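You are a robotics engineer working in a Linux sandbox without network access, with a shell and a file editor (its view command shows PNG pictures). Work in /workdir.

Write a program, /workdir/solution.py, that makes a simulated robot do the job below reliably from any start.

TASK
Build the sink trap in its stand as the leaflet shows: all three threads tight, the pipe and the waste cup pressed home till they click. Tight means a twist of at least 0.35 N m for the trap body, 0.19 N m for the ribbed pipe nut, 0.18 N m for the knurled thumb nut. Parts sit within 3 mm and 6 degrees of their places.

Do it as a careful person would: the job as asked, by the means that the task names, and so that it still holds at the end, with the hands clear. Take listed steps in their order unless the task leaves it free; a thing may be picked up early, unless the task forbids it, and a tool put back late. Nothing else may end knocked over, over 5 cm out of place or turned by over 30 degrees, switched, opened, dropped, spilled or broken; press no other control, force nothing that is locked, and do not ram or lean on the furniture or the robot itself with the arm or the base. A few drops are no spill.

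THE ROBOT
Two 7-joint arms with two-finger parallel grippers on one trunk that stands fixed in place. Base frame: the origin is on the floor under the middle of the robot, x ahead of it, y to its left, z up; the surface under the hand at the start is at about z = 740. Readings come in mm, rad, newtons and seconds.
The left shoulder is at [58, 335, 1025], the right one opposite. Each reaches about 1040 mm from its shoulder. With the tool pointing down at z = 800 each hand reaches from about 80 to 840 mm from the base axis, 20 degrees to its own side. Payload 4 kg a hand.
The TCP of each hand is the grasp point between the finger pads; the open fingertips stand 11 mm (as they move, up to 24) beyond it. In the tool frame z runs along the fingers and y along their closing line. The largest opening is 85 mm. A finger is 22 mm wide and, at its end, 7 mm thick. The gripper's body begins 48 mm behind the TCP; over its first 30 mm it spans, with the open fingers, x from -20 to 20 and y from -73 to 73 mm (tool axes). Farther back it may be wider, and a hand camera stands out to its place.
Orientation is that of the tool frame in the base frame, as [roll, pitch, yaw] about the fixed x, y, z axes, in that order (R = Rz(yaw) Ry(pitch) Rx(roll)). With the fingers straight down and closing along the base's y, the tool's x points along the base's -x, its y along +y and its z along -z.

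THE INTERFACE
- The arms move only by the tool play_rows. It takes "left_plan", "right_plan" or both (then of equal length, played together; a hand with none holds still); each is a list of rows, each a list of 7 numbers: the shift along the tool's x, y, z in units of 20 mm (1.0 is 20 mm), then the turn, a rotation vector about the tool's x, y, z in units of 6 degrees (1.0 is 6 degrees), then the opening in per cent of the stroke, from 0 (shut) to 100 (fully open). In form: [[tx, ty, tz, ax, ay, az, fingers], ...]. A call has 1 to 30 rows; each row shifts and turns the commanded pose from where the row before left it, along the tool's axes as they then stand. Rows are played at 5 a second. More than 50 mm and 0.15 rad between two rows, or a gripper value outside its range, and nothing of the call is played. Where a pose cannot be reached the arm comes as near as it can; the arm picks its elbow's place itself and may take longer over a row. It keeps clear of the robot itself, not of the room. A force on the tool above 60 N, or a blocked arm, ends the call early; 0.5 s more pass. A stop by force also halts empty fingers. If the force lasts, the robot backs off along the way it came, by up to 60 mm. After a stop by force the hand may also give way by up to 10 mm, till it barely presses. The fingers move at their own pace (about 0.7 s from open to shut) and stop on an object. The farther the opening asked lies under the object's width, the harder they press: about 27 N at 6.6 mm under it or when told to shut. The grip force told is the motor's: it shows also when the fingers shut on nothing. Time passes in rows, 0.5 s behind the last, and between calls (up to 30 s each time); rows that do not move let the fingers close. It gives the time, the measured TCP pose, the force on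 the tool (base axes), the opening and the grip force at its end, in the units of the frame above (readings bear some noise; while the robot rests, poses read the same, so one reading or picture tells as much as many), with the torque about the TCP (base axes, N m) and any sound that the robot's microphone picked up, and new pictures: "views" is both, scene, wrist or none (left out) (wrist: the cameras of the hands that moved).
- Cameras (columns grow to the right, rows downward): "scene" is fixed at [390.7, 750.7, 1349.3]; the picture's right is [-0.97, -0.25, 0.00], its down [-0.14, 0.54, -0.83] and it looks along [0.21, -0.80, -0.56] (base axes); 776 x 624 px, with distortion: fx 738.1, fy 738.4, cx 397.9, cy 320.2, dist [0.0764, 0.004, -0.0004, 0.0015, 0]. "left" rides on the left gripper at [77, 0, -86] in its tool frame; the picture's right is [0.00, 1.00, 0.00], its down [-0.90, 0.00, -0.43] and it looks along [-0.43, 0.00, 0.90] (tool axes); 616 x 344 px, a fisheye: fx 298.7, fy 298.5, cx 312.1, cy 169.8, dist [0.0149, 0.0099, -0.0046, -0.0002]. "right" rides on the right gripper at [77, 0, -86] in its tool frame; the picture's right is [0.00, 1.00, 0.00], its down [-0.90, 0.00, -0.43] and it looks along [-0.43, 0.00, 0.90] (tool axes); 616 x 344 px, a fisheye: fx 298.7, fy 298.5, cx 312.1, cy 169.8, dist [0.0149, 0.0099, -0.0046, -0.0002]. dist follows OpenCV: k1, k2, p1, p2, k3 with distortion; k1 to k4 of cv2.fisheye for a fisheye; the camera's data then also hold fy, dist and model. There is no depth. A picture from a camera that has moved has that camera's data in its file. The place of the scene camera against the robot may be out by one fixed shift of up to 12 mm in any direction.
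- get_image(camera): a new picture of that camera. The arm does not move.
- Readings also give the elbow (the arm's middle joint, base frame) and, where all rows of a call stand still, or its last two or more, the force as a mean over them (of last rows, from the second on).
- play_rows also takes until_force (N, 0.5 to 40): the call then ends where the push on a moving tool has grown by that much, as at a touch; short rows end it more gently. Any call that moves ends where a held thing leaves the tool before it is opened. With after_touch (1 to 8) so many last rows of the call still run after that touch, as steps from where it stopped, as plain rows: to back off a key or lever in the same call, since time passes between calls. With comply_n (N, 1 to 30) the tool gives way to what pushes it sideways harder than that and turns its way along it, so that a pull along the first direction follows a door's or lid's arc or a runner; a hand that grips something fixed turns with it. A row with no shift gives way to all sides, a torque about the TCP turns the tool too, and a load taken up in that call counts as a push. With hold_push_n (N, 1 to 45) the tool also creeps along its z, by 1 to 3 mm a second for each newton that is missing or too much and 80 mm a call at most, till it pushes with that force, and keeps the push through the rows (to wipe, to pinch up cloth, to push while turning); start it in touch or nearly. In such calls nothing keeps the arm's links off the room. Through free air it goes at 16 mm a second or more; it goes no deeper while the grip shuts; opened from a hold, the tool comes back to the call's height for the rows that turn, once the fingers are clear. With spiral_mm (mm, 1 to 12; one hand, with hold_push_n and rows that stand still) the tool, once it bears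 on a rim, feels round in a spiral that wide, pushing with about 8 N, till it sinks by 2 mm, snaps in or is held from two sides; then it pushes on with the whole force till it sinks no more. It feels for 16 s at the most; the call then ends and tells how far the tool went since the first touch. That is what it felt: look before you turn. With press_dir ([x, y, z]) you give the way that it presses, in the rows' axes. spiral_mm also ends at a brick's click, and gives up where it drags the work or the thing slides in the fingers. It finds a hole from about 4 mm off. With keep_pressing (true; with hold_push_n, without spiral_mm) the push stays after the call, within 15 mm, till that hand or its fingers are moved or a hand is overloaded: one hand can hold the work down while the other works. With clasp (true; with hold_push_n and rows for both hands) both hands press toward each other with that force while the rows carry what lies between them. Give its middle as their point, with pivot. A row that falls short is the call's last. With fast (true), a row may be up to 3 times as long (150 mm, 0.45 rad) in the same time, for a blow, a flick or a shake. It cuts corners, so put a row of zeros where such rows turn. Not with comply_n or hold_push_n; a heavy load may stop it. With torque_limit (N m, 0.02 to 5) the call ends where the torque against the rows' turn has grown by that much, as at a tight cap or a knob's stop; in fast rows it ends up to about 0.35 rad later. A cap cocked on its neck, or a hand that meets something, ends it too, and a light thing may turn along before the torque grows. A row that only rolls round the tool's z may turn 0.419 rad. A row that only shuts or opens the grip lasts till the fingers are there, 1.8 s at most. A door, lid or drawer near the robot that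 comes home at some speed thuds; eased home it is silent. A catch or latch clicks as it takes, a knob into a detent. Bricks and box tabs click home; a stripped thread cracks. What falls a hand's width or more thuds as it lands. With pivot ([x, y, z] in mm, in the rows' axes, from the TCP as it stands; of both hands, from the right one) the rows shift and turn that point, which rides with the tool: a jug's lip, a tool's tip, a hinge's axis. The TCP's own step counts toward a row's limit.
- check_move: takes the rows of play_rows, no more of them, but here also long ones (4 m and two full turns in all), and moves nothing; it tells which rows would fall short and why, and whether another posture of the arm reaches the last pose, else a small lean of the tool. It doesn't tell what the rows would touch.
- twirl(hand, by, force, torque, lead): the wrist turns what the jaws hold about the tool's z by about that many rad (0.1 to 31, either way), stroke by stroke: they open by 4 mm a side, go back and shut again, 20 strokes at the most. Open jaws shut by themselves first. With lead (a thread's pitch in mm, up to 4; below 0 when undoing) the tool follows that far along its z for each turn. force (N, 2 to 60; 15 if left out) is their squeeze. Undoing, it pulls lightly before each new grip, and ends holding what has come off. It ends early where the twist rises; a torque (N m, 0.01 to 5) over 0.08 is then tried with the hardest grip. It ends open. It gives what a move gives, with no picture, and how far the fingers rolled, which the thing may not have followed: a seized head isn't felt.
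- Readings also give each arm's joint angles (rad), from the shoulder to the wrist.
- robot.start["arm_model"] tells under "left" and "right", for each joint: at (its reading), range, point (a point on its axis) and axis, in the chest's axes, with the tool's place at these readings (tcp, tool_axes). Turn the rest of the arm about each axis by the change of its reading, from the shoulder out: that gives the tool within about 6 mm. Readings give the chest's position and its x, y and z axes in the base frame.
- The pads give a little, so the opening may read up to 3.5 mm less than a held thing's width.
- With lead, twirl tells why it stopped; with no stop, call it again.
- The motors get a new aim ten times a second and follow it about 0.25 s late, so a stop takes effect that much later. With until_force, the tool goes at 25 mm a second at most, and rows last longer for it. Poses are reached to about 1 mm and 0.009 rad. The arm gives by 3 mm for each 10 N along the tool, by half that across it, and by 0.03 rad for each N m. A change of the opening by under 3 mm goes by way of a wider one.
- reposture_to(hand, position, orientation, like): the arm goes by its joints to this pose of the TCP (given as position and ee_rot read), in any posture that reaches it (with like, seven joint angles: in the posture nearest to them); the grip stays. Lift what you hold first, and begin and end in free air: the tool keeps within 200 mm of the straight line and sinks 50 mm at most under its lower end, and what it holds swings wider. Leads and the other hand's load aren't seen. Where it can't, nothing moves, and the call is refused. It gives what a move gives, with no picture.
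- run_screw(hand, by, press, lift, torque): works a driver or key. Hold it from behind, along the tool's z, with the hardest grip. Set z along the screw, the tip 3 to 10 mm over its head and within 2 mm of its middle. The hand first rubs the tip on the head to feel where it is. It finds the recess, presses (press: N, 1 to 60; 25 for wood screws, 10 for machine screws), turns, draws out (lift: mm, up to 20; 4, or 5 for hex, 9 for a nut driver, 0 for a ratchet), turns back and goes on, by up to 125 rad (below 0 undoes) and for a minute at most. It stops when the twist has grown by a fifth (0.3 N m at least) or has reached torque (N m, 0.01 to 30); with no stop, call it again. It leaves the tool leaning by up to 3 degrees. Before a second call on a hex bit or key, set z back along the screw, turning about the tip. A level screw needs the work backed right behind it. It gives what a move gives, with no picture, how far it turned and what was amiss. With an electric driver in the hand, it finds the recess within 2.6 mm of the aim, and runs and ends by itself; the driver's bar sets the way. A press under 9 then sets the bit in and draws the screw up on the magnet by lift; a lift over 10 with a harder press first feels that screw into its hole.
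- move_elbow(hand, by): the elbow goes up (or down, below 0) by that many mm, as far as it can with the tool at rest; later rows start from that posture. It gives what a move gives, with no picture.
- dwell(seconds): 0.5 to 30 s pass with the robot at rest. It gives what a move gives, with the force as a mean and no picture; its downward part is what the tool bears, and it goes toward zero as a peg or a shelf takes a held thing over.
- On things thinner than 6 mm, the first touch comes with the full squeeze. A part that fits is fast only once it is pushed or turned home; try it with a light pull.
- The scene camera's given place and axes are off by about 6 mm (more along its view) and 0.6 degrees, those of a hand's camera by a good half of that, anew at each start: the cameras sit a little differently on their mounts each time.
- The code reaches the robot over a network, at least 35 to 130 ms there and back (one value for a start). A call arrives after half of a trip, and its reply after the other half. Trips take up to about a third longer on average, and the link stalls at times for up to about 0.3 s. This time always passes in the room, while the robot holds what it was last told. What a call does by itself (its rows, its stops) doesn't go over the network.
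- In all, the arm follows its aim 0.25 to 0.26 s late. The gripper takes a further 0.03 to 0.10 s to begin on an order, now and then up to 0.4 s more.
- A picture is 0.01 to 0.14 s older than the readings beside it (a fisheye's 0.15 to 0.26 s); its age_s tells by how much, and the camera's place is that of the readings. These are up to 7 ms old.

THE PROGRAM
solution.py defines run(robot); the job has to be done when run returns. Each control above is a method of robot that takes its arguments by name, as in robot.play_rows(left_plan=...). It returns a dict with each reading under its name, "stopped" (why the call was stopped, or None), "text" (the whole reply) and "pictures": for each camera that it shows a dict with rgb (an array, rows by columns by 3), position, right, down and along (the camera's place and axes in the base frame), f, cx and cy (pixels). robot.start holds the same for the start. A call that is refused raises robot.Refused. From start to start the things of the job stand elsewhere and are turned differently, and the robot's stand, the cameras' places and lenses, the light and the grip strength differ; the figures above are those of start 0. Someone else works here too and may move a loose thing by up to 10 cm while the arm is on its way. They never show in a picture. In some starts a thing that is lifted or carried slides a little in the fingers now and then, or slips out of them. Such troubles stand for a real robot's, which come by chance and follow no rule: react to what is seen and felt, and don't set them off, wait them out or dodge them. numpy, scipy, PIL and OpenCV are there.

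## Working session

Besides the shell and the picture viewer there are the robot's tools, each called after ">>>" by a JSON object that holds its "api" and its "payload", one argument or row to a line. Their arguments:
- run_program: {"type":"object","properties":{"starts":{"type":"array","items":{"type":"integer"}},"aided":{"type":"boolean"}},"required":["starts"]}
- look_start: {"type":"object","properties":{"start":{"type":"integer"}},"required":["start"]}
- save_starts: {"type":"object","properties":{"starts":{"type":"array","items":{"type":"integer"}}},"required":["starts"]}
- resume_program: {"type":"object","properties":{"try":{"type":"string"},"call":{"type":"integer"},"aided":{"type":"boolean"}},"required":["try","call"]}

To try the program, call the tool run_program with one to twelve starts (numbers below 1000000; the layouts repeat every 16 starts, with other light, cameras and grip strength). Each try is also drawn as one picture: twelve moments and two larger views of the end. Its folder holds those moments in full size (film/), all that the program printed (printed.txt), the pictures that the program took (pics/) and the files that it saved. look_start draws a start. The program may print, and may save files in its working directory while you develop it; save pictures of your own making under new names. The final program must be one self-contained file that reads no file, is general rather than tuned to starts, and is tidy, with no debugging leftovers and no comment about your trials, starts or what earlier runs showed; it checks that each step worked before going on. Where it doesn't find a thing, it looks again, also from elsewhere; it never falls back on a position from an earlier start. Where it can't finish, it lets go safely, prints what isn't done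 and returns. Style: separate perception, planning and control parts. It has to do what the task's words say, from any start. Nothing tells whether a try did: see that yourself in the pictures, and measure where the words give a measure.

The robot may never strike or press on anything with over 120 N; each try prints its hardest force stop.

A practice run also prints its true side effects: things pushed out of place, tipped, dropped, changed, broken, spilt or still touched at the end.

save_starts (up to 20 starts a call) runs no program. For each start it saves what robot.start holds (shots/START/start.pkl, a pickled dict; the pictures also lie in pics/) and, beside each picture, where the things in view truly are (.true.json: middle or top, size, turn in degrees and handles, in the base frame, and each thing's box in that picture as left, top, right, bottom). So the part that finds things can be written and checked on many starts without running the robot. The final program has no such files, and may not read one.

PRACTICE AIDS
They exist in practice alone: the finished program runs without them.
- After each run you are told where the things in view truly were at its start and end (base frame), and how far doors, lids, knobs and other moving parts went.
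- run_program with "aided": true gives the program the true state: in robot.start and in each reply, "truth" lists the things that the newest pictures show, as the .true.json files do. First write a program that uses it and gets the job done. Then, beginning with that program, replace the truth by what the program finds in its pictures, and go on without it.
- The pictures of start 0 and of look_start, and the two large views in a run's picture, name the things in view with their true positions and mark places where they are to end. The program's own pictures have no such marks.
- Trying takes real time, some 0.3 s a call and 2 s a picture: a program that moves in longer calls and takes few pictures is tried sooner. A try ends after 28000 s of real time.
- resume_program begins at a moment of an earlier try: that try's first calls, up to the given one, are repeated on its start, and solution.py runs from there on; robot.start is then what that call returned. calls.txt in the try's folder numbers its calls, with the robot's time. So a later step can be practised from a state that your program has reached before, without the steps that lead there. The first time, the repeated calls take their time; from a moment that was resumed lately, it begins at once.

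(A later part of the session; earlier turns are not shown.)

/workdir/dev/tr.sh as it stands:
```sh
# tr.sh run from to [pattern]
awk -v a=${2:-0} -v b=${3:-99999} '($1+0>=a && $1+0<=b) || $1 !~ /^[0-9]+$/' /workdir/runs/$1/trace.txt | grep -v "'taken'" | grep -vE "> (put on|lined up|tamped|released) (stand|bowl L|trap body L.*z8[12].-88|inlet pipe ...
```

```bash
cd /workdir && cat src/e_view.py src/f_find.py
```

```text
# ---------------------------------------------------------------- perception: pictures

class Mount:
    """How a hand's camera really sits, against its given place: a shift and a turn in its own axes."""

    def __init__(self):
        self.set(np.zeros(6))

    def set(self, error):
        self.error, self.place = error, Place(error[:3], turn(error[3:]))


class View:
    """One picture of a hand's camera."""

    def __init__(self, picture, mount, tool, opening):
        self.rgb = np.asarray(picture["rgb"], np.uint8)
        axes = np.array([picture["right"], picture["down"], picture["along"]], float).T
        self.given = Place(np.array(picture["position"], float), Rotation.from_matrix(axes).as_matrix())
        self.focal = np.array([picture["f"], picture.get("fy", picture["f"])], float)
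        self.centre = np.array([picture["cx"], picture["cy"]], float)
        self.dist = np.array(picture["dist"], float)
        self.mount, self.tool, self.opening = mount, tool, opening
        self.size = np.array(self.rgb.shape[1::-1])

    @property
    def camera(self):
        return carried_by(self.given, self.mount.place)

    def bend(self, angle):
        k, square = self.dist, angle * angle
        return angle * (1 + square * (k[0] + square * (k[1] + square * (k[2] + square * k[3]))))

    def project(self, points):
        q = into_frame(self.camera, points)
        off = np.hypot(q[..., 0], q[..., 1]) + 1e-9
        bent = self.bend(np.minimum(np.arctan2(off, q[..., 2]), 1.45))
        return self.centre + self.focal * q[..., :2] * (bent / off)[..., None]

    def sample(self, image, pixels, smooth=True):
        """The image's values at these pixels, and zero outside it."""
        flat = np.asarray(pixels, np.float32).reshape(-1, 2)
        padded = np.pad(flat, ((0, -len(flat) % 512), (0, 0))).reshape(-1, 512, 2)
        values = cv2.remap(image, padded, None, cv2.INTER_CUBIC if smooth else cv2.INTER_NEAREST)
        return values.reshape(-1, *image.shape[2:])[:len(flat)].reshape(pixels.shape[:-1] + image.shape[2:])

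    def on_plane(self, frame):
        """Where the line of sight of every second pixel meets the frame's x-y plane, in that frame."""
        flat = (np.indices(self.size).T[::2, ::2] + 0.5 - self.centre) / self.focal
        table = np.linspace(0, 1.45, 200)
        angle = np.interp(np.linalg.norm(flat, axis=-1, keepdims=True), self.bend(table), table)
        camera = relative_to(frame, self.camera)
        rays = np.dstack([unit(flat) * np.sin(angle), np.cos(angle)]) @ camera.R.T
        return camera.p + rays * (camera.p[2] / np.maximum(-rays[..., 2:], 1e-3))

    def paint(self, hulls, frame):
        """The pixels covered by convex sets of points given in a frame."""
        mask = np.zeros(self.rgb.shape[:2], np.uint8)
        pixels = np.rint(self.project(from_frame(frame, np.vstack(hulls))) * 8).astype(np.int32)
        for corners in np.split(pixels, np.cumsum([len(hull) for hull in hulls])[:-1]):
            cv2.fillConvexPoly(mask, cv2.convexHull(corners), 1, shift=3)
        return mask

    def outline(self, part, place):
        """The pixels that a part covers."""
        mask = np.zeros(self.rgb.shape[:2], np.uint8)
        for piece in part.pieces:
            solid = self.paint(piece.hulls, place)
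            if piece.bore:
                solid[self.paint(piece.bore[:1], place) & self.paint(piece.bore[1:], place) > 0] = 0
            mask |= solid
        return mask

    @cached_property
    def usable(self):
        """1 where neither the hand's own fingers nor the lens's dark corners are in the way."""
        hidden = self.paint([block.skin(15) for block in finger_blocks(self.opening)], self.tool)
        rows, columns = np.indices(hidden.shape)
        hidden[np.hypot(columns - self.size[0] / 2, rows - self.size[1] / 2) > 0.53 * self.size[0]] = 1
        hidden[[0, -1]] = hidden[:, [0, -1]] = 1
        return 1 - cv2.dilate(hidden, np.ones((5, 5), np.uint8))

    @cached_property
    def tints(self):
        """How red, blue and bright each pixel is; the green board sets the white balance and the exposure."""
        light = np.log(cv2.GaussianBlur(self.rgb.astype(np.float32), (0, 0), 0.7) + 8)
        red, blue, bright = light[..., 0] - light[..., 1], light[..., 2] - light[..., 1], light[..., 1]
        board = (red < -0.24) & (blue < -0.04) & (blue > -0.42) & (bright > 4)
        if board.sum() < 1500:
            return red - 0.02, blue + 0.05, bright - np.median(bright) + 0.2
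        return (red - np.clip(np.median(red[board]) + 0.39, -0.1, 0.1),
                blue - np.clip(np.median(blue[board]) + 0.17, -0.15, 0.1), bright - np.median(bright[board]))

    def likeness(self, colour):
        """How much each pixel looks like the colour, from -1 to 1; 0 where it does not tell."""
        red, blue, bright = self.tints
        green, wood = -0.92 * red - 0.4 * blue, 0.55 * red - 0.83 * blue
        lit, tests = 1, {
            "green": [(green, 0.15, 0.3), (blue, 0.1, 0)],
            "blue": [(blue, 0.05, 0.3)],
            "red": [(red, 0.15, 0.5), (blue + 0.3 * red, -0.25, -0.05)],
            "brown": [(wood, 0.36, 0.52), (red, 0.1, 0.25)],
        }.get(colour)
        if colour == "black":
            groove = cv2.morphologyEx(bright, cv2.MORPH_BLACKHAT, np.ones((19, 19), np.uint8))
            tests = [(bright, -0.3, -0.6), (groove, 0.25, 0.65), (green, 0.42, 0.3)]
        elif tests is None:
            lit = np.clip((bright + 1.2) / 0.5, 0, 1)
            tests = [(green, 0.27, 0.13), (wood, 0.24, 0.12), (blue, 0.25, 0.15), (red, 0.4, 0.3)]
            tests += {"white": [(np.maximum(bright, -0.6), -1, 0.3)],
                      "grey": [(np.minimum(bright, 0.6), 1.2, 0.2)]}.get(colour, [])
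        return (np.minimum.reduce([ramp(*test) for test in tests]) * lit * self.usable).astype(np.float32)


def ramp(values, low, high):
    """-1 at `low` and 1 at `high`."""
    return np.clip((values - low) / (high - low), 0, 1) * 2 - 1


# ---------------------------------------------------------------- perception: fitting a shape to edges

STANDS_OUT_BY = {"white": (0, 0, 1), "black": (0, -1, 0), "red": (1, -1, 0), "blue": (0, -1, 1)}


@dataclass
class Edges:
    """Points on a model's edges, as a view shows them. Where `sided`, the normal points off the part."""
    points: np.ndarray
    pixels: np.ndarray
    normals: np.ndarray
    sided: np.ndarray
    weights: np.ndarray


def visible_edges(view, part, place, others=(), spacing=2.5):
    eye = view.camera.p
    found = [piece.edges(into_frame(place, eye), spacing) for piece in part.pieces]
    points, along, out = (np.vstack(column) @ place.R.T for column in zip(*found))
    points = points + place.p
    keep = view.sample(view.usable, view.project(points), smooth=False) > 0
    steps = np.geomspace(0.8, 110, 45)[:, None]
    for thing, where in [(part, place), *others]:
        sight = points[keep, None] + steps * unit(eye - points[keep])[:, None]
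        keep[keep] = thing.distance(where, sight).min(1, initial=1) > -0.2
    points, pixels = points[keep], view.project(points[keep])
    along = (view.project(points + along[keep] / 10) - pixels) * 10
    normals = unit(along)[:, ::-1] * [1, -1]
    outward = ((view.project(points + out[keep] / 10) - pixels) * normals).sum(1)
    return Edges(points, pixels, normals * np.where(outward < 0, -1, 1)[:, None], outward != 0,
                 np.minimum(np.linalg.norm(along, axis=1) / 3, 1))


def edge_peaks(view, edges, colour, reach):
    """Along each normal: the offsets (pixels) at which the picture has edges, and their strength, 0 to 1."""
    offsets = np.arange(-reach - 1.5, reach + 2, 0.5)
    line = edges.pixels[:, None] + offsets[:, None] * edges.normals[:, None]
    aside = edges.normals[:, None, ::-1] * [1.2, -1.2]
    shades = np.sqrt(sum(view.sample(view.rgb, line + k * aside).astype(float) for k in (-1, 0, 1)) / 3 + 25)
    change = shades[:, 2:] - shades[:, :-2]
    slope = np.linalg.norm(change, axis=-1)
    before, here, after = slope[:, :-2], slope[:, 1:-1], slope[:, 2:]
    shift = np.clip((after - before) / np.maximum(4 * here - 2 * before - 2 * after, 1e-6), -0.5, 0.5)
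    strength = np.where((here > before) & (here >= after), here ** 2 / (here ** 2 + 0.5 ** 2), 0)
    wrong_way = edges.sided[:, None] & (change[:, 1:-1] @ STANDS_OUT_BY.get(colour, (0, 0, 0)) > 0)
    return offsets[2:-2] + shift / 2, strength * np.where(wrong_way, 0.25, 1) * edges.weights[:, None]


def edge_rates(view, edges, about, axes):
    """How far each edge point moves along its normal for a shift (mm) and a turn (degrees) about a point."""
    pull = np.stack([((view.project(edges.points + d) - edges.pixels) * edges.normals).sum(1) / 0.05
                     for d in np.eye(3) * 0.05], 1)
    return np.hstack([pull @ axes, np.radians(np.cross(edges.points - about, pull)) @ axes])


def agreement(offsets, strength, expected, width):
    return strength * np.exp(-0.5 * ((offsets - expected[..., None]) / width) ** 2)


def best_guess(offsets, strength, rates, spread, count=2500):
    """The one of many trial moves that puts most of the model's edges on edges of the picture."""
    reach, some = offsets.shape[1] / 4, slice(None, None, 1 + len(rates) // 400)
    table, rates = ndimage.maximum_filter1d(strength[some], 3, axis=1), rates[some]
    table = np.pad(ndimage.gaussian_filter1d(table, 1.5, axis=1), ((0, 0), (1, 1))).astype(np.float32)
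    chance, best = np.random.default_rng(0), np.zeros(len(spread))
    for scale in (1.0, 0.4):
        trials = np.vstack([best, best + chance.normal(size=(count, len(spread))) * spread * scale])
        cells = np.clip((trials @ rates.T + reach) * 2 + 1, 0, table.shape[1] - 1).astype(int)
        best = trials[table[np.arange(len(table)), cells].sum(1).argmax()]
    return best


@dataclass
class Fit:
    place: Place
    edges: float
    length: float


def fit_edges(views, part, place, spread, others=(), axes=np.eye(3), mount=None, search=True, pivot=None):
    """Moves a part's model till its edges lie on those in the pictures.

    `spread` tells how far off the given place may be: mm along, then degrees about, the three `axes`
    through its middle or the `pivot`.
    With `mount`, the error of that camera mount is fitted too. Blur may swell or shrink the outline a little.
    """
    spread = np.array([*spread, *([3, 3, 3, 0.4, 0.4, 0.4] if mount else []), 0.6], float)
    moved, step = np.concatenate([np.zeros(6), mount.error if mount else [], [0]]), np.zeros(len(spread))
    for reach, widths in [(16 if search else 6, (2.0, 1.5)), (6, (1.5, 1.2, 1.0)), (3, (0.9, 0.8, 0.7))]:
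        about, found = part.middle(place) if pivot is None else pivot, []
        for view in views:
            edges = visible_edges(view, part, place, others)
            if len(edges.points):
                rates = [edge_rates(view, edges, about, axes), edges.sided]
                if mount:
                    rates.insert(1, -edge_rates(view, edges, view.camera.p, view.camera.R))
                found.append((*edge_peaks(view, edges, part.colour, reach), np.column_stack(rates), edges.weights))
        if not found:
            return Fit(place, 0.0, 0)
        offsets, strength, rates, length = (np.concatenate(column) for column in zip(*found))
        step = best_guess(offsets, strength, rates, spread) if reach > 6 else np.append(step[:-1] * 0, step[-1])
        for width in np.repeat(widths, 2):
            weights = agreement(offsets, strength, rates @ step, width)
            total = weights.sum(1)
            aim = (weights * offsets).sum(1) / (total + 1e-9)
            weighted = rates.T * np.minimum(total, 1) * 0.3
            step = np.linalg.solve(weighted @ rates + np.diag(spread ** -2), weighted @ aim - moved / spread ** 2)
        place = place.turned(turn(axes @ step[3:6]), about).moved(axes @ step[:3])
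        moved[:-1] += step[:-1]
        if mount:
            mount.set(moved[6:-1])
    return Fit(place, agreement(offsets, strength, rates @ step, 0.8).max(1).sum() / length.sum(), length.sum())


# ---------------------------------------------------------------- perception: finding things on the table

def table_grid(low, high, step, z):
    xs, ys = (np.arange(a, b, step) for a, b in zip(low, high))
    return np.stack(np.broadcast_arrays(xs[:, None], ys, z), -1).astype(float)


def seen_as(views, colour, points):
    """From -1 to 1: whether the views show that colour at these points."""
    votes = sum(view.sample(view.likeness(colour), view.project(points), False) for view in views)
    return np.clip(votes, -1, 1)


def find_room(views):
    """Places the board and the leaflet, and takes the cameras' mounts roughly from the board's edges."""
    grid = table_grid((250, -750), (1050, 750), 2.5, Room.BOARD_Z)
    size = tuple(int(n) for n in Room.BOARD[::-1] * 2 / 2.5)
    cover = cv2.boxFilter(seen_as(views, "green", grid), -1, size, borderType=cv2.BORDER_CONSTANT)
    if cover.max() < 0.3:
        raise Trouble("the drying board is not in sight")
    rough = Place(np.array([*grid[np.unravel_index(cover.argmax(), cover.shape)][:2], Room.TABLE_Z]))
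    fits = [fit_edges([view for view in views if view.mount is mount], DRYING_BOARD, rough,
                      (3, 3, 0.5, 0.05, 0.05, 0.1), mount=mount) for mount in {view.mount for view in views}]
    middle = np.mean([fit.place.p for fit in fits], 0)
    return Room(middle[:2], find_leaflet(views, middle))


def refit_room(views, room):
    board = Place(np.array([*room.middle, Room.TABLE_Z]))
    return replace(room, middle=fit_edges(views, DRYING_BOARD, board, (2, 2, 0.5, 0.05, 0.05, 0.1)).place.p[:2])


def fit_mount(views, room, seal, place, others):
    """Fits a camera's mount to its pictures of a seal. Returns the seal's place, or None if they do not agree."""
    mount, near = views[0].mount, neighbours(seal, place, others)
    before, place = mount.error, room.rest(seal, np.eye(3), place.p)
    for _ in range(2):
        place = fit_edges(views, seal, place, (3, 3, 0.3, 0.3, 0.3, 0.01), near, mount=mount).place
    scores = [fit_edges([view], seal, place, [0.1] * 6, near, search=False).edges for view in views]
    trace("  mount", before, mount.error, place.p, np.array(scores))  #dev
    if sorted(scores)[1] > 0.45:
        return place
    mount.set(before)
    return None


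def find_leaflet(views, board):
    """The leaflet's sheet: pale just inside its lower edges, and not so just outside."""
    across, up = np.linspace(-200, 200, 21), np.linspace(10, 70, 7)
    inside = [(6, y, 0) for y in across] + [(x, y, 0) for x in up for y in (-206, 206)]
    outside = [(-4, y, 7) for y in across] + [(x, y, 0) for x in up for y in (-216, 216)]
    places = [Place(board + (x, y, 0), turn(UP * yaw) @ turn([0, -60, 0]))
              for x in range(170, 205, 5) for y in range(-200, 201, 5) for yaw in range(-6, 7, 2)]
    pale = seen_as(views, "pale", np.array([from_frame(place, inside + outside) for place in places]))
    return places[np.argmax(pale @ np.repeat([1, -1], len(inside)))]


class Evidence:
    """What some views say about where each colour is, leaving out all that is known to be something else."""

    def __init__(self, views, room, known=()):
        self.views, self.room, self.open, self.made = views, room, [], {}
        for view in views:
            sheet = np.abs(view.on_plane(room.leaflet)[..., :2] - room.LEAFLET.middle[:2])
            bare = room.on_table(view.on_plane(Place(UP * room.TABLE_Z)), 8)
            bare &= ~(sheet < room.LEAFLET.half[:2] + 6).all(-1)
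            bare = cv2.resize(bare.astype(np.uint8), tuple(view.size), interpolation=cv2.INTER_NEAREST)
            for part, place in known:
                bare &= view.outline(part, place) == 0
            self.open.append(bare)

    def maps(self, colour):
        if colour not in self.made:
            self.made[colour] = [np.minimum(view.likeness(colour), bare) for view, bare in zip(self.views, self.open)]
        return self.made[colour]

    def heat(self, colour, grid):
        """How well the views agree that something of this colour is just over the ground."""
        ground, layers = self.room.ground(grid), []
        for rise in (3, 12, 24):
            points = np.dstack([grid[..., :2], ground + rise])
            seen = np.array([view.sample(image, view.project(points))
                             for view, image in zip(self.views, self.maps(colour))])
            layers.append(np.where(seen < 0, 2 * seen, seen).sum(0) / (np.abs(seen).sum(0) + 1))
        return cv2.GaussianBlur(np.max(layers, 0), (0, 0), 0.6)

    def match(self, part, turns, spot, radius):
        """For each way the part may be turned: the best place near the spot and the area (mm2) that it explains."""
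        shifts = table_grid((-radius,) * 2, (radius + 1,) * 2, 2.0, 0).reshape(-1, 3)
        shifts = shifts[np.linalg.norm(shifts, axis=1) <= radius]
        maps, results = self.maps(part.colour), []
        for R in turns:
            place, total = self.room.rest(part, R, spot), np.zeros(len(shifts))
            for view, image in zip(self.views, maps):
                middle = part.middle(place)
                pixel = view.project(middle)
                if (pixel < -20).any() or (pixel > view.size + 20).any():
                    continue
                mask = view.outline(part, place)
                x, y, w, h = cv2.boundingRect(mask)
                moves = view.project(middle + shifts) - pixel
                pad = int(np.abs(moves).max()) + 2
                if w and h:
                    window = cv2.warpAffine(image, np.float32([[1, 0, pad - x], [0, 1, pad - y]]),
                                            (w + 2 * pad, h + 2 * pad))
                    sums = cv2.matchTemplate(window, mask[y:y + h, x:x + w].astype(np.float32), cv2.TM_CCORR)
                    total += view.sample(sums, moves + pad) * pixel_size(view, middle) ** 2
            results.append((total.max(), self.room.rest(part, R, spot + shifts[total.argmax()])))
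        return sorted(results, key=lambda result: -result[0])

    def cover(self, part, place):
        """The area that the part explains there, and what share of its outline that is."""
        area = whole = 0.0
        for view, image, bare in zip(self.views, self.maps(part.colour), self.open):
            mask = view.outline(part, place) > 0
            area += image[mask].sum() * pixel_size(view, place.p) ** 2
            whole += (view.usable * bare)[mask].sum() * pixel_size(view, place.p) ** 2
        return area, area / max(whole, 200)


def pixel_size(view, point):
    return np.linalg.norm(point - view.camera.p) / view.focal[0]


def resting_turns(part):
    """The ways in which a part can lie on the table."""
    if part is STAND:
        return [turn(UP * yaw) for yaw in range(0, 180, 12)]
    if part.is_seal:
        return [np.eye(3)]
    rolls = [turn(UP * roll) for roll in (range(0, 360, 30) if part is BODY else [0])]
    turns = [turn([0, tilt, 0]) @ roll for tilt in (0, 180) for roll in rolls]
    tilt = LYING.get(part, 90)
    sides = [turn(UP * roll) for roll in ((75, 180, 285) if part is BODY else [0])]
    return turns + [turn(UP * yaw) @ turn([0, tilt, 0]) @ side for yaw in range(0, 360, 24) for side in sides]


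@dataclass
class Sighting:
    place: Place
    area: float
    share: float
    edges: float

    @property
    def sure(self):
        return self.edges > 0.52 and self.share > 0.15

    @property
    def worth(self):
        return max(self.area, 0) * (0.25 + self.edges)


def settle(evidence, part, place, others=()):
    """Fits a part closely from a rough place."""
    tilt = 2 if part is STAND else 7
    spread = (2.5, 2.5, 2.5, tilt, tilt, 0.1 if part.round else 8)
    fit = fit_edges(evidence.views, part, place, spread, others)
    if part is PIPE and band_darkness(evidence.views, part.flipped(fit.place)) > band_darkness(evidence.views, fit.place):
        fit = fit_edges(evidence.views, part, part.flipped(fit.place), spread, others)
    return Sighting(fit.place, *evidence.cover(part, fit.place), fit.edges)


def band_darkness(views, place):
    """How much darker the pipe is where its black band should be than to both sides of that."""
    (radius, low), (_, high) = PIPE.pieces[0].band
    out, total = heading(np.arange(0, 360, 10)), 0.0
    points = from_frame(place, out[:, None] * radius + UP * np.linspace(low - 5, high + 5, 17)[:, None])
    for view in views:
        pixels = view.project(points[(unit(view.camera.p - points[:, 8]) * (out @ place.R.T)).sum(1) > 0.35])
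        if len(pixels):
            light = view.sample(view.tints[2], pixels)[view.sample(view.usable, pixels, False).all(1)]
            total += (np.minimum(light[:, :4].max(1), light[:, -4:].max(1)) - light[:, 4:-4].min(1)).sum()
    return total


def best_sighting(evidence, part, matches, others=(), tries=3):
    """The best of the closely fitted matches, trying some that differ in how the part lies."""
    tried = []
    for area, place in matches:
        if len(tried) < tries and area > 0.6 * matches[0][0] and all(
                angle_between(place.axis, other.axis) > 40 for other in tried):
            tried.append(place)
    return max((settle(evidence, part, place, others) for place in tried or [matches[0][1]]),
               key=lambda sighting: sighting.worth)


def find_alike(evidence, parts, colour, grid):
    """Finds parts of one colour within a grid on the table; those not seen are left out."""
    heat, blobs = evidence.heat(colour, grid) * evidence.room.on_table(grid, 15), []
    while len(blobs) < len(parts) + 3 and heat.max() > (0.25 if colour == "pale" else 0.0):
        spot = grid[np.unravel_index(heat.argmax(), heat.shape)]
        matches = {part: evidence.match(part, resting_turns(part), spot, int(part.span)) for part in parts}
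        likeliest = max(parts, key=lambda part: matches[part][0][0])
        area, place = matches[likeliest][0]
        blobs.append({part: best_sighting(evidence, part, rough) for part, rough in matches.items()
                      if rough[0][0] > max(0.7 * area, 50)})
        skin = (from_frame(place, likeliest.skin) - grid[0, 0])[:, 1::-1] / (grid[1, 0, 0] - grid[0, 0, 0])
        taken = cv2.fillConvexPoly(np.zeros(heat.shape, np.uint8), cv2.convexHull(np.int32(skin)), 1)
        heat[(cv2.dilate(taken, np.ones((7, 7))) > 0) | (np.linalg.norm(grid - spot, axis=-1) < 12)] = -1
    worth = np.array([[blob[part].worth if part in blob else 0 for blob in blobs] for part in parts])
    return {parts[i]: blobs[k][parts[i]]
            for i, k in zip(*linear_sum_assignment(np.sqrt(worth), maximize=True)) if worth[i, k] > 0}


def find_parts(views, room, parts, known=()):
    """Finds these parts anywhere on the table, the large ones first so that they explain their pixels."""
    grid, found = table_grid(room.middle + room.TABLE[0], room.middle + room.TABLE[1], 4.0, 0), {}
    for colour in ("pale", "brown", "blue", "red", "black"):
        alike = [part for part in parts if colour == ("pale" if part.colour in ("white", "grey") else part.colour)]
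        if alike:
            evidence = Evidence(views, room, [*known, *found.items()])
            seen = find_alike(evidence, alike, colour, grid)
            for part in alike: trace("  found", part.name, seen.get(part))  #dev
            found.update({part: sighting.place for part, sighting in seen.items() if sighting.sure})
    return found


def find_again(views, room, part, place, others):
    """The part's exact place if it is still about there, else None. One that stands flat is set on the ground."""
    evidence, near = Evidence(views, room, others), neighbours(part, place, others)
    guesses = [place, part.flipped(place)] if part is PIPE_NUT else [place]
    seen = max((settle(evidence, part, guess, near) for guess in guesses), key=lambda sighting: sighting.edges)
    trace("  again", part.name, seen)  #dev
    if min(seen.edges, fit_edges(views[-1:], part, seen.place, [0.3] * 6, near, search=False).edges) < 0.4:
        return None
    level = swing(seen.place.axis, UP if seen.place.tilt < 90 else -UP)
    flat = room.rest(part, level @ seen.place.R, part.middle(seen.place))
    if angle_between(flat.axis, seen.place.axis) < 4 and np.linalg.norm(flat.p - seen.place.p) < 3:
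        fit = fit_edges(views, part, flat, (2, 2, 0.2, 0.2, 0.2, 0.1 if part.round else 2), near, search=False)
        if fit.edges > seen.edges - 0.04:
            return fit.place
    return seen.place


def neighbours(part, place, others):
    return [(other, where) for other, where in others
            if np.linalg.norm(other.middle(where) - part.middle(place)) < other.span + part.span + 30]


def find_upright(view, part, place, others, within=3):
    """The exact place of a part that stands upright at a known height, or None if it is not about there."""
    fit = fit_edges([view], part, place, (within, within, 0.3, 0.3, 0.3, 0.1 if part.round else 5), others)
    trace("  upright", part.name, fit.place.p - place.p, "yaw %.1f edges %.2f/%.0f" % (wrap(fit.place.yaw - place.yaw), fit.edges, fit.length))  #dev
    return fit.place if fit.edges > 0.36 else None


def better(fit, rivals, by):
    """The fit, unless a rival is clearly better."""
    rival = max(rivals, key=lambda other: other.edges)
    return rival if rival.edges > fit.edges + by else fit


def find_seal(view, seal, seat, rim, others):
    """Where a seal lies that was let go over a tube: on its seat, or caught on the rim by one side; else None."""
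    rise = min((rim - seat.p[2]) / 2, 0.28 * seal.radius)
    tilt = np.degrees(np.arcsin(rise / seal.radius))
    guesses = [Place(seat.p + heading(low) * 2 + UP * (rim - rise - seat.p[2]), turn(heading(low + 90) * tilt))
               for low in np.arange(0, 360, 60)]
    seated, *caught = (fit_edges([view], seal, guess, (1.5, 1.5, 1.5, 3, 3, 0.1), others) for guess in [seat, *guesses])
    fit = better(seated, caught, by=0.04)
    trace("  seal", seal.name, "seated %.2f" % seated.edges, seated.place.p - seat.p, "t%.1f" % seated.place.tilt, "best %.2f" % fit.edges, fit.place.p - seat.p, "t%.1f" % fit.place.tilt)  #dev
    return fit.place if fit.edges > 0.5 else None


def find_in_hand(view, part, hold):
    """Where a held part really is in the tool's frame, or None if it is not seen there."""
    def fit_from(guess):
        spread = (1.0, 0.4, 0.6, 4, 2, 0.1) if part.is_seal else (0.45, 0.4, 1.5, 0.7, 3, 0.1 if part.round else 3)
        return fit_edges([view], part, carried_by(view.tool, guess), spread, axes=view.tool.R,
                         pivot=from_frame(view.tool, pads))

    pads = UP * (finger_reach(view.opening) - (2 if part.is_seal else 8))
    fit = fit_from(hold)
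    first = fit.edges  #dev
    if fit.edges < 0.62:
        fit = better(fit, [fit_from(guess) for guess in slid(hold, pads)], by=0.1)
    trace("  in hand", part.name, relative_to(view.tool, fit.place).p - hold.p, np.degrees(Rotation.from_matrix(relative_to(view.tool, fit.place).R @ hold.R.T).as_rotvec()), "edges %.2f -> %.2f" % (first, fit.edges))  #dev
    return relative_to(view.tool, fit.place) if fit.edges > 0.36 else None


def slid(hold, pads):
    """Ways in which a part may have tipped about the pads, or moved along or across them."""
    return [*(hold.turned(turn([0, tip, 0]), pads).moved(UP * drop)
              for drop in (0, -5, 5) for tip in (0, -8, 8, -18, 18)),
            *(hold.moved([x, 0, 0]) for x in (-6, -3, 3, 6))]
```

```bash
cd /workdir && for s in 33 35 36 37 38 39 41 42 43 44 45 47; do echo "--- $s"; W=200 sh dev/tr.sh 035_start$s 0 9999 'gripped|grasp (bowl seal|pipe seal|sink gasket)|PRINT|close (bowl seal|pipe seal|sink gasket)|lifted (bowl seal|pipe seal|sink gasket)' | awk '!/grasp/ || !seen[$4$5]++' ; done
```

```text
--- 33
 148 #67 gripped bowl 58.1 36.8 [-0.3 -0.1 0.6] [0. 0.2 -0.3]
 150 #69 PRINT While trying to ring bowl seal: the bowl left the fingers.
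--- 35
 130 #59 grasp bowl seal ('left', P([687.3 87.4 779.4] y45 l[0. -0.]), 0, 12.4)
 138 #64 > close bowl seal L([705.5 68.6 754.] t0.0 y0) err [0.5 -1.4 -0.] T(705 70 z754-758 t0 y-90)
 148 #71 gripped bowl seal 0.0 18.9 [0.4 1. 1.1] [1.4 1.4 1.6]
 150 #73 PRINT While trying to ring bowl seal: the bowl seal was not gripped well.
--- 36
 173 #88 gripped bowl 58.8 42.7 [-0.2 0.3 0.2] [-0.1 -0.5 0.]
 184 #95 grasp bowl seal ('left', P([650.8 103.6 779.4] y165 l[-0. 0.]), 0, 12.4)
 191 #100 > close bowl seal L([657.3 128.5 754.] t0.0 y-0) err [0.3 0.5 0.] T(657 128 z754-758 t0 y-91)
 200 #106 PRINT While trying to ring bowl seal: a move was stopped: stopped in row 1 (left hand): the held thing left the tool; the commanded pose is now the measured one.
 234 #128 gripped waste cup 56.8 42.8 [0.3 0. 0.5] [-0.1 0.8 3.2]
 243 #135 grasp sink gasket ('right', P([590.8 -324.1 779.7] y-195 l[0. -0.]), 0, 14.7)
 246 #139 > close sink gasket L([597. -300.8 753.9] t0.0 y0) err [0. 1.2 0.2] T(597 -302 z754-758 t0 y-91)
 254 #145 gripped sink gasket 8.3 43.0 [0.4 -0.1 -0.3] [-0.2 -0.2 0.5]
 255 #146 > lifted sink gasket L([597.4 -300.2 789.7] t0.4 y0) err [-0.6 -0.2 -1.] T(598 -300 z789-796 t3 y-92)
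 278 #169 PRINT sink gasket released T(669 -381 z787-791 t0 y-77) on T(669 -381 z747-795 t0 y-28)
 279 #171 PRINT end T(669 -381 z787-791 t0 y-77)
 297 #183 gripped inlet pipe 31.3 43.2 [-0.4 0.3 -0.1] [0.3 0.4 0.5]
 306 #190 grasp pipe seal None
 317 #195 > close pipe seal L([693.7 -181.9 754.] t0.0 y-0) err [0.7 1.1 -0.] T(693 -183 z754-760 t0 y-91)
 325 #200 gripped pipe seal 6.8 42.4 [-0.1 -0.2 0.2] [0.5 0.5 -1.4]
 326 #201 > lifted pipe seal L([693.1 -182.1 789.1] t0.3 y-0) err [0.1 -0.1 -0.9] T(693 -182 z789-796 t2 y-91)
 342 #212 > close pipe seal L([569.6 40.8 747.] t0.0 y30) err [0.6 0.8 -0.] T(569 40 z747-753 t0 y-61)
 352 #219 gripped pipe seal 0.1 33.2 [0.5 -0.6 3.1] [0. 0. 4.1]
 354 #221 PRINT While trying to ring pipe seal: the pipe seal was not gripped well.
 363 #227 PRINT The trap is built.
--- 37
 104 #42 gripped bowl 57.5 29.3 [0.1 0. 0.4] [0.3 -0.2 0.]
 115 #49 grasp bowl seal ('left', P([692.1 96.7 779.3] y150 l[0. -0.]), 0, 12.4)
 121 #54 > close bowl seal L([704.9 118.8 753.9] t0.0 y0) err [-0.1 -1.2 -0.1] T(705 120 z754-758 t0 y-90)
 132 #62 gripped bowl seal 6.8 29.8 [-0.1 0.1 -0.7] [0. 1.2 -0.1]
 134 #63 > lifted bowl seal L([704.1 119.6 788.1] t0.1 y0) err [1.1 -0.4 -0.9] T(703 120 z788-794 t1 y-91)
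 160 #86 PRINT bowl seal released T(451 -259 z790-794 t0 y-122) on T(452 -258 z740-802 t0 y-12)
 161 #88 PRINT end T(451 -259 z790-794 t0 y-122)
 177 #96 gripped waste cup 55.9 29.5 [-0.2 0.3 0.1] [0.5 -0.8 0.]
 187 #103 grasp sink gasket ('right', P([650.2 -335.7 779.6] y-180 l[0. -0.]), 0, 14.7)
 191 #107 > close sink gasket L([649.9 -311.4 754.] t0.0 y-0) err [-0.1 -1.4 0.2] T(650 -310 z754-758 t0 y-90)
 196 #110 gripped sink gasket 0.0 24.4 [0.1 -0. -0.] [0.2 0.1 -0.1]
 198 #112 PRINT While trying to ring sink gasket: the sink gasket was not gripped well.
 219 #127 gripped inlet pipe 30.3 29.9 [0.1 0.1 -0.1] [0.3 -0.9 0.1]
 228 #134 grasp pipe seal ('right', P([743.2 -208.6 781.1] y-165 l[15. 5.]), 18, 12.6)
 237 #139 > close pipe seal L([745.1 -191.3 754.] t0.0 y-0) err [0.1 -1.3 -0.] T(745 -190 z754-760 t0 y-90)
 246 #143 gripped pipe seal 0.1 20.0 [-0.5 -0.4 -0.7] [-0.1 0.5 0.6]
 248 #145 PRINT While trying to ring pipe seal: the pipe seal was not gripped well.
 257 #151 PRINT The trap is built.
--- 38
 85 #33 grasp bowl seal ('left', P([682.1 134.5 779.3] y60 l[0. -0.]), 0, 12.4)
 94 #38 > close bowl seal L([704.3 121.6 753.9] t0.0 y0) err [-0.7 1.6 -0.1] T(705 120 z754-758 t0 y-90)
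 102 #43 gripped bowl seal 6.4 43.5 [-0.2 -0.4 -0.1] [0.7 0.4 0.2]
 103 #44 > lifted bowl seal L([703.5 122.5 788.3] t0.1 y0) err [0.5 0.5 -0.7] T(703 122 z787-795 t3 y-88)
 108 #45 PRINT While trying to ring bowl seal: the bowl seal left the fingers.
 117 #51 grasp sink gasket ('right', P([648.9 -332.7 779.7] y-180 l[0. -0.]), 0, 14.7)
 121 #55 > close sink gasket L([648.6 -308.6 754.] t0.0 y0) err [-1.4 1.4 0.2] T(650 -310 z754-758 t0 y-90)
 132 #63 gripped sink gasket 0.0 35.0 [-0.1 0.4 -0.2] [0.5 -0.3 -0.2]
 134 #65 PRINT While trying to ring sink gasket: the sink gasket was not gripped well.
 156 #79 gripped inlet pipe 30.7 43.5 [-0.5 -0.1 -0.7] [-0.4 1.1 -0.3]
 159 #81 PRINT While trying to ring pipe seal: the inlet pipe left the fingers.
 169 #87 PRINT The trap is built.
--- 39
 106 #47 gripped bowl 58.1 25.9 [-0.1 0.3 0.2] [0.2 0.3 -0.2]
 114 #54 grasp bowl seal ('left', P([691.3 98.3 779.4] y150 l[0. -0.]), 0, 12.4)
 118 #58 > close bowl seal L([704.2 120.7 753.9] t0.0 y0) err [-0.8 0.7 -0.1] T(705 120 z754-758 t0 y-90)
 130 #68 gripped bowl seal 6.5 25.4 [0.3 -0.1 0.] [0.2 -0.2 0.3]
 131 #69 > lifted bowl seal L([703.1 119.3 788.2] t0.4 y-0) err [0.1 0.3 -0.8] T(703 119 z787-795 t3 y-88)
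 145 #82 PRINT bowl seal released T(670 318 z797-801 t0 y-58) on T(671 319 z747-809 t0 y145)
 146 #84 PRINT end T(670 318 z797-801 t0 y-58)
 164 #95 gripped waste cup 56.8 25.3 [0.1 0.2 0.7] [-0.8 0. -0.7]
 166 #97 PRINT While trying to ring sink gasket: the waste cup left the fingers.
 176 #103 grasp pipe seal ('right', P([742.7 -206.4 782.1] y-180 l[4. 1.]), 6, 12.6)
 181 #107 > close pipe seal L([744.2 -189.3 754.] t0.0 y0) err [-0.8 0.7 -0.] T(745 -190 z754-760 t0 y-90)
 191 #115 gripped pipe seal 6.9 25.5 [0.2 -0.1 -0.1] [-0.9 -1.5 -0.5]
 193 #116 > lifted pipe seal L([743.5 -190.3 787.5] t0.3 y-0) err [0.5 -0.3 -0.5] T(743 -190 z787-794 t1 y-88)
 193 #116 PRINT While trying to ring pipe seal: there is no place for the pipe seal.
 197 #119 PRINT While trying to take the hands clear: there is no place for the pipe seal.
 201 #122 PRINT The trap is built.
--- 41
 147 #69 gripped bowl 58.1 43.6 [-0.4 -0.2 0.7] [0.6 0.2 0.1]
 157 #76 grasp bowl seal ('left', P([693.2 98.5 779.4] y150 l[-0. -0.]), 0, 12.4)
 162 #80 > close bowl seal L([706. 120.8 754.] t0.0 y0) err [1. 0.8 -0.] T(705 120 z754-758 t0 y-90)
 170 #86 gripped bowl seal 6.3 42.9 [0.3 -0.3 -0.1] [0.4 -0.2 -0.9]
 171 #87 > lifted bowl seal L([704.6 120.3 789.8] t0.1 y-0) err [-0.4 0.3 -0.2] T(705 120 z790-795 t1 y-91)
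 192 #107 PRINT bowl seal released T(428 381 z790-794 t0 y-61) on T(428 381 z740-802 t0 y-170)
 194 #109 PRINT end T(428 381 z790-794 t0 y-61)
--- 42
 85 #33 grasp bowl seal ('left', P([681.7 233.2 779.4] y60 l[-0. -0.]), 0, 12.4)
 94 #38 > close bowl seal L([704.2 220.6 754.] t0.0 y-0) err [-0.8 0.6 -0.] T(705 220 z754-758 t0 y-90)
 104 #45 gripped bowl seal 6.3 27.2 [-0.4 0.4 -0.1] [-0.1 -1. -0.8]
 105 #46 > lifted bowl seal L([704.2 221. 788.8] t0.1 y-0) err [0.2 -1. -1.2] T(704 222 z788-795 t2 y-88)
 126 #63 PRINT bowl seal released T(546 242 z797-801 t0 y17) on T(546 242 z747-809 t0 y-179)
 127 #65 PRINT end T(546 242 z797-801 t0 y17)
 148 #78 gripped waste cup 57.0 27.6 [0.3 -0.6 0.6] [-0.5 -0.2 -0.1]
 158 #85 grasp sink gasket ('left', P([624.3 -202.3 779.1] y90 l[0. -18.]), 18, 14.7)
 168 #89 > close sink gasket L([648.7 -209.8 754.] t0.0 y-0) err [-1.3 0.2 0.3] T(650 -210 z754-758 t0 y-90)
 178 #94 gripped sink gasket 7.6 27.6 [0.2 -0.2 0.5] [0. -0.5 1.3]
 179 #95 > lifted sink gasket L([646.4 -206. 786.8] t0.6 y0) err [-0.6 -4. 0.] T(647 -202 z785-793 t2 y-79)
 201 #112 PRINT sink gasket released T(671 319 z787-791 t0 y11) on T(671 319 z747-795 t0 y-112)
 203 #114 PRINT end T(671 319 z787-791 t0 y11)
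 203 #114 grasp pipe seal ('right', P([743. -105.9 782.2] y-180 l[1. 1.]), 3, 12.6)
 211 #119 > close pipe seal L([743.9 -89.9 754.] t0.0 y0) err [-1.1 0.1 -0.] T(745 -90 z754-760 t0 y-90)
 216 #123 > close pipe seal L([743.7 -89.9 754.] t0.0 y0) err [-1.3 0.1 -0.] T(745 -90 z754-760 t0 y-90)
 224 #129 gripped pipe seal 6.9 28.1 [-0. -0.3 0.7] [-0.9 0.2 0.9]
 225 #130 > lifted pipe seal L([743.1 -89.7 786.4] t0.3 y0) err [0.1 0.3 -3.6] T(743 -90 z787-799 t7 y-90)
 246 #147 PRINT pipe seal released T(390 201 z803-826 t20 y16) on T(390 202 z740-818 t0 y89)
 275 #167 PRINT end T(389 203 z740-746 t0 y14)
 280 #168 PRINT The trap is built.
--- 43
 84 #33 grasp bowl seal ('left', P([627.9 170. 779.3] y90 l[0. -0.]), 0, 12.4)
 94 #38 > close bowl seal L([653.6 170. 753.9] t0.0 y0) err [-1.4 -0. -0.1] T(655 170 z754-758 t0 y-90)
 104 #46 gripped bowl seal 6.4 36.4 [0. 0.6 0.5] [0.3 0.3 0.1]
 105 #47 > lifted bowl seal L([654.2 168.9 788.1] t0.1 y0) err [0.2 -1.1 -0.9] T(654 170 z787-796 t3 y-91)
--- 44
 86 #33 grasp bowl seal ('left', P([686.8 137.3 779.4] y45 l[0. -0.]), 0, 12.4)
 95 #38 > close bowl seal L([705.2 118.9 754.] t0.0 y0) err [0.2 -1.1 -0.] T(705 120 z754-758 t0 y-90)
 106 #46 gripped bowl seal 6.4 38.2 [0.2 0.6 0.3] [-0.2 -0.6 0.3]
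 107 #47 > lifted bowl seal L([705.4 119.3 787.7] t0.3 y0) err [-0.5 -0.7 -0.3] T(706 120 z787-793 t1 y-90)
 132 #69 PRINT bowl seal released T(412 20 z790-794 t0 y0) on T(413 20 z740-802 t0 y-146)
 146 #81 PRINT end T(409 15 z790-794 t0 y2)
 165 #92 gripped waste cup 56.7 38.4 [0.2 -0.1 0.2] [-0.1 -1.2 0.]
 176 #99 grasp sink gasket ('right', P([650. -335.4 779.7] y-180 l[0. -0.]), 0, 14.7)
 182 #103 > close sink gasket L([650.2 -310.9 754.] t0.0 y-0) err [0.2 -0.9 0.2] T(650 -310 z754-758 t0 y-90)
 192 #110 gripped sink gasket 8.5 39.1 [0. 1.1 -0.] [-0.1 1.1 0.4]
 193 #111 > lifted sink gasket L([651.3 -312.8 790.4] t0.1 y-0) err [0.3 0.2 -0.4] T(651 -313 z790-796 t1 y-90)
 215 #130 PRINT sink gasket released T(449 160 z780-784 t0 y-46) on T(449 159 z740-788 t0 y86)
 216 #132 PRINT end T(449 160 z780-784 t0 y-46)
 216 #132 grasp pipe seal ('right', P([744. -208. 781.9] y-180 l[3. 2.]), 6, 12.6)
 222 #136 > close pipe seal L([745.4 -191.1 754.] t0.0 y-0) err [0.4 -1.1 -0.] T(745 -190 z754-760 t0 y-90)
 232 #143 gripped pipe seal 0.0 31.0 [0. 0.1 0.] [-1. 0.1 1.1]
 234 #145 PRINT While trying to ring pipe seal: the pipe seal was not gripped well.
 244 #151 PRINT The trap is built.
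--- 45
 112 #47 grasp bowl seal ('left', P([632.8 184. 779.2] y60 l[0. -0.]), 0, 12.4)
 121 #52 > close bowl seal L([655.4 170.9 754.] t0.0 y-0) err [0.4 0.9 -0.] T(655 170 z754-758 t0 y-90)
 132 #60 gripped bowl seal 0.1 21.8 [1.5 -0.5 2.7] [0.7 -0.2 4.7]
 135 #62 PRINT While trying to ring bowl seal: the bowl seal was not gripped well.
 161 #78 gripped waste cup 56.8 31.9 [0.2 0.1 0.] [-0.5 -0.3 -0.3]
 171 #85 grasp sink gasket ('right', P([599.9 -283.2 779.7] y-180 l[0. -0.]), 0, 14.7)
 176 #89 > close sink gasket L([599.7 -258.8 754.] t0.0 y0) err [-0.3 1.2 0.2] T(600 -260 z754-758 t0 y-90)
 187 #97 gripped sink gasket 8.6 32.4 [-0.4 0.1 0.2] [0. -0.8 -0.6]
 188 #98 > lifted sink gasket L([599.9 -260.5 787.6] t0.4 y0) err [0.9 -0.4 -1.2] T(599 -260 z787-795 t3 y-88)
 204 #112 PRINT sink gasket released T(351 -80 z780-784 t0 y-43) on T(350 -81 z740-788 t0 y36)
 205 #114 PRINT end T(351 -80 z780-784 t0 y-43)
 223 #126 gripped inlet pipe 31.5 31.6 [0.3 0.2 -0.4] [0.1 0.1 0.]
 232 #133 grasp pipe seal ('left', P([678.8 -145.4 781.2] y135 l[12. -11.]), 18, 12.6)
 240 #137 > close pipe seal L([695.1 -139.1 754.] t0.0 y0) err [0.1 0.9 -0.] T(695 -140 z754-760 t0 y-90)
 254 #145 gripped pipe seal 3.6 27.7 [0. -1.2 1.7] [-0.3 -1.4 0.6]
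 256 #147 PRINT While trying to ring pipe seal: the pipe seal was not gripped well.
 266 #153 PRINT The trap is built.
--- 47
 104 #42 gripped bowl 58.0 36.4 [0.3 -0. 0.1] [-0.3 -0.4 -0.4]
 112 #49 grasp bowl seal ('left', P([642.5 98.7 779.4] y150 l[0. -0.]), 0, 12.4)
 120 #54 > close bowl seal L([655.5 121.4 754.] t0.0 y0) err [0.5 1.4 -0.] T(655 120 z754-758 t0 y-90)
 130 #61 gripped bowl seal 6.5 36.3 [0.4 -0.3 -0.3] [-0.7 -0.3 -0.9]
 131 #62 > lifted bowl seal L([654.4 121.4 788.6] t0.2 y-0) err [0.4 0.4 -0.4] T(654 121 z788-794 t1 y-90)
 149 #78 PRINT bowl seal released T(389 -121 z790-794 t0 y-119) on T(389 -121 z740-802 t0 y-113)
 150 #80 PRINT end T(389 -121 z790-794 t0 y-119)
 166 #88 gripped waste cup 55.7 36.5 [-0.7 -0.7 0.5] [0. -1.3 1.8]
 176 #95 grasp sink gasket ('right', P([600. -333. 779.7] y-180 l[0. -0.]), 0, 14.7)
 180 #99 > close sink gasket L([599.7 -308.6 754.] t0.0 y0) err [-0.3 1.4 0.2] T(600 -310 z754-758 t0 y-90)
 191 #106 gripped sink gasket 8.3 36.5 [0.1 -0.6 -0.2] [0. 0.7 -0.2]
 192 #107 > lifted sink gasket L([600.4 -308.9 790.] t0.1 y-0) err [-0.6 0.1 -0.8] T(601 -309 z789-796 t2 y-90)
 216 #129 PRINT sink gasket released T(390 -342 z780-784 t0 y-90) on T(389 -341 z740-788 t0 y147)
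 217 #131 PRINT end T(390 -342 z780-784 t0 y-90)
 217 #131 grasp pipe seal ('right', P([695.8 -204.6 781.7] y-180 l[-2. 1.]), 0, 12.6)
 222 #135 > close pipe seal L([695.2 -188.8 754.] t0.0 y0) err [0.2 1.2 -0.] T(695 -190 z754-760 t0 y-90)
 233 #143 gripped pipe seal 6.7 37.1 [0.1 -0. -0.5] [0.5 -0.1 0.3]
 234 #144 > lifted pipe seal L([695.2 -189.4 788.3] t0.0 y0) err [0.2 -0.4 -1.7] T(695 -189 z788-798 t5 y-91)
 252 #159 PRINT pipe seal released T(500 192 z747-753 t0 y-41) on T(500 192 z747-825 t0 y-94)
 253 #161 PRINT end T(500 192 z747-753 t0 y-41)
 257 #162 PRINT The trap is built.
```

```bash
cd /workdir && for d in runs/034_* runs/035_*; do echo "$(basename $d): $(grep -E 'touched|pressed|inserted' $d/trace.txt | sed -E 's/^ *[0-9]+ #[0-9]+ +//; s/touched \[ *[-0-9.]+ +[-0-9.]+ +([-0-9.]+) *\]/T\1/; s/inserted ([a-z ]+) gap ([-0-9.]+).*/\1 \2/; s/pressed ([-0-9.]+).*/P\1/; s/(trap|inlet|waste) //' | tr '\n' ',')"; done
```

```text
034_start16: T-1.6,bowl 0.3,body 0.7,T-0.8,pipe -1.2,pipe nut 6.5,T-0.3,cup 0.2,flange -0.5,thumb nut -0.1,P-1.9,
034_start17: T0.9,bowl -0.3,body 1.0,pipe -0.7,
034_start18: T-1.2,bowl -0.0,body 0.5,pipe -0.4,pipe nut 6.1,cup -0.6,
034_start19: T-1.8,bowl -0.4,body 1.2,pipe -0.5,pipe nut 8.0,cup -0.6,
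034_start20: T1.4,bowl 0.3,body 0.5,pipe -0.3,pipe nut 49.5,pipe nut 50.5,pipe nut 49.5,pipe nut 52.3,pipe nut 50.1,pipe nut 52.4,pipe nut 53.0,pipe nut 51.1,pipe nut 49.8,pipe nut 51.3,pipe nut 50.2,pipe nut 52.3,pipe nut 49.6,pipe nut 50.5,pipe nut 48.3,pipe nut 51.5,pipe nut 43.3,pipe nut 43.9,pipe nut 48.8,pipe nut 48.5,pipe nut 49.1,pipe nut 51.5,pipe nut 50.8,pipe nut 48.5,
034_start21: T-0.5,bowl 0.5,body 0.7,pipe 0.1,pipe nut 6.9,cup 0.4,flange 0.5,thumb nut 5.3,thumb nut 2.0,
034_start23: T-2.,bowl 0.4,body 1.3,pipe -0.4,pipe nut 7.1,cup 0.2,
034_start24: T-1.7,bowl 0.1,body -0.1,
034_start25: T-1.5,bowl 0.1,body 1.2,pipe -0.4,pipe nut 7.1,cup 0.2,flange 1.5,thumb nut 0.4,P-0.5,
034_start27: bowl 0.1,body 1.0,pipe -0.8,pipe nut 7.0,cup -0.3,flange -1.0,thumb nut -1.2,P-0.5,
034_start29: bowl 0.5,body 0.5,pipe -0.8,
034_start30: T-0.7,bowl 0.2,body 0.5,pipe -0.4,pipe nut 6.4,cup 0.5,flange 0.1,
035_start33: 
035_start35: 
035_start36: T0.,T-0.6,T-0.1,T-0.3,
035_start37: T0.2,T-0.4,T0.1,
035_start38: 
035_start39: T0.2,
035_start41: T0.6,
035_start42: T0.2,
035_start43: 
035_start44: T1.5,
035_start45: T0.1,T-1.1,
035_start47: T-0.1,T-0.2,
```

```bash
cd /workdir && cat dev/rec.py && ls runs/035_start37 runs/035_start37/pics | head -80 && W=220 sh dev/tr.sh 035_start37 186 250
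```

```text
import sys,pickle; sys.path[:0]=['/workdir','/workdir/dev']
import lib; from lib import *
from data import overlay,mont
np.set_printoptions(precision=1,suppress=True,linewidth=220)
class Log:
    def __init__(s,run):
        s.run=run; s.items=[]; s.pics={}
        with open(f'/workdir/runs/{run}/log.pkl','rb') as f:
            while True:
                try: e=pickle.load(f)
                except EOFError: break
                if e['kind']=='picture': s.pics[e['number']]=e
                else: s.items.append(e)
    def of(s,*kinds): return [e for e in s.items if e['kind'] in kinds]
    def args(s,e): s.mounts={}; return s.full(e['args'])
    def out(s,e): return s.full(e['out'])
    def full(s,x):
        if isinstance(x,tuple):
            k=x[0]
            if k=='part': return part_named(x[1])
            if k=='place': return Place(x[1],x[2])
            if k=='pose': return Pose(*x[1:])
            if k=='room': return Room(x[1],s.full(x[2]))
            if k=='view':
                p=s.pics[x[1]]; m=s.mounts.setdefault(x[5],Mount()); m.set(x[2]); v=View(dict(p['data'],rgb=cv2.imdecode(p['png'],1)),m,s.full(x[3]),x[4]); v.number=x[1]; v.camera_name=x[5]; return v
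            if k=='world':
                w=World(); w.room=s.full(x[2]); w.places=dict(map(tuple,s.full(x[3]))); w.built=s.full(x[4]); w.site=s.full(x[5])
                for a,d in zip(w.arms,x[1]): a.pose,a.opening,a.asked,a.part,a.hold=s.full(d[2]),d[3],d[4],s.full(d[5]),s.full(d[6])
                return w
        if isinstance(x,list): return [s.full(y) for y in x]
        return x
def label(im,t):
    im=np.ascontiguousarray(im); cv2.putText(im,t,(3,14),0,.45,(0,0,0),3); cv2.putText(im,t,(3,14),0,.45,(255,255,0),1); return im
def tru(e,part): DEV.truth=e['truth']; return truly(part)
def terr(e,part,place): DEV.truth=e['truth']; return part.middle(place)-true_middle(part)
def crop(v,pt,half=80,zoom=2.4):
    o=np.rint(v.project(pt)).astype(int)-half
    return cv2.warpAffine(v.rgb,np.array([[zoom,0,-o[0]*zoom],[0,zoom,-o[1]*zoom]],float),(int(2*half*zoom),)*2,flags=cv2.INTER_CUBIC)
runs/035_start37:
calls.txt
film
film.png
log.pkl
pics
printed.txt
solution.py
trace.txt

runs/035_start37/pics:
000_left.json
000_left.png
000_right.json
000_right.png
000_scene.json
000_scene.png
006_left.json
006_left.png
007_right.json
007_right.png
010_left.json
010_left.png
011_right.json
011_right.png
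014_left.json
014_left.png
015_right.json
015_right.png
017_left.json
017_left.png
018_right.json
018_right.png
023_left.json
023_left.png
024_right.json
024_right.png
026_left.json
026_left.png
027_right.json
027_right.png
030_left.json
030_left.png
031_right.json
031_right.png
033_left.json
033_left.png
034_right.json
034_right.png
037_left.json
037_left.png
038_right.json
038_right.png
040_left.json
040_left.png
041_right.json
041_right.png
045_right.json
045_right.png
048_right.json
048_right.png
057_right.json
057_right.png
065_left.json
065_left.png
068_left.json
068_left.png
081_left.json
081_left.png
090_left.json
090_left.png
106_left.json
106_left.png
110_right.json
110_right.png
112_right.json
112_right.png
119_right.json
119_right.png
126_right.json
 187 #103 > set down waste cup L([550. -379.9 747.] t0.0 y0) err [1. -0.9 0.3] T(549 -379 z747-795 t0 y-102)
 187 #103 grasp sink gasket ('right', P([650.2 -335.7 779.6] y-180 l[0. -0.]), 0, 14.7)
 191 #107 again sink gasket L([650. -311.4 754.1] t1.0 y-0) a1773 s0.95 e0.74
 191 #107 > close sink gasket L([649.9 -311.4 754.] t0.0 y-0) err [-0.1 -1.4 0.2] T(650 -310 z754-758 t0 y-90)
 196 #110 gripped sink gasket 0.0 24.4 [0.1 -0. -0.] [0.2 0.1 -0.1]
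 198 #112 PRINT While trying to ring sink gasket: the sink gasket was not gripped well.
 207 #118 == ring pipe seal
 207 #118 grasp inlet pipe ('left', P([701.8 200. 820.4] y165 l[0. -0.]), 0, 47)
 212 #122 again inlet pipe L([702.1 199.7 746.6] t0.2 y0) a1414 s0.30 e0.70
 212 #122 > close inlet pipe L([702. 199.7 747.] t0.0 y0) err [0. -1.2 -0.] T(702 201 z747-825 t0 y-158)
 219 #127 gripped inlet pipe 30.3 29.9 [0.1 0.1 -0.1] [0.3 -0.9 0.1]
 220 #128 > lifted inlet pipe L([701.5 199.4 781.7] t0.3 y-0) err [0.6 -0.7 -0.3] T(701 200 z781-860 t1 y-158)
 220 #128 set down inlet pipe P([669.8 180.3 818.6] y180 l[0. 0.])
 222 #130 in hand inlet pipe [0.2 0.2 -0.2] [0.3 0.3 0.] edges 0.53 -> 0.53
 222 #130 set down inlet pipe P([670.1 180.9 818.4] y180 l[-0. -0.])
 226 #132 touched [-0.4 0.1 0.1]
 228 #134 > set down inlet pipe L([669.6 180.1 747.] t0.0 y15) err [0.6 -0.9 0.] T(669 181 z747-825 t0 y-143)
 228 #134 grasp pipe seal ('right', P([743.2 -208.6 781.1] y-165 l[15. 5.]), 18, 12.6)
 237 #139 again pipe seal L([744.8 -191.2 752.5] t2.7 y0) a632 s0.96 e0.82
 237 #139 > close pipe seal L([745.1 -191.3 754.] t0.0 y-0) err [0.1 -1.3 -0.] T(745 -190 z754-760 t0 y-90)
 246 #143 gripped pipe seal 0.1 20.0 [-0.5 -0.4 -0.7] [-0.1 0.5 0.6]
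 248 #145 PRINT While trying to ring pipe seal: the pipe seal was not gripped well.
```

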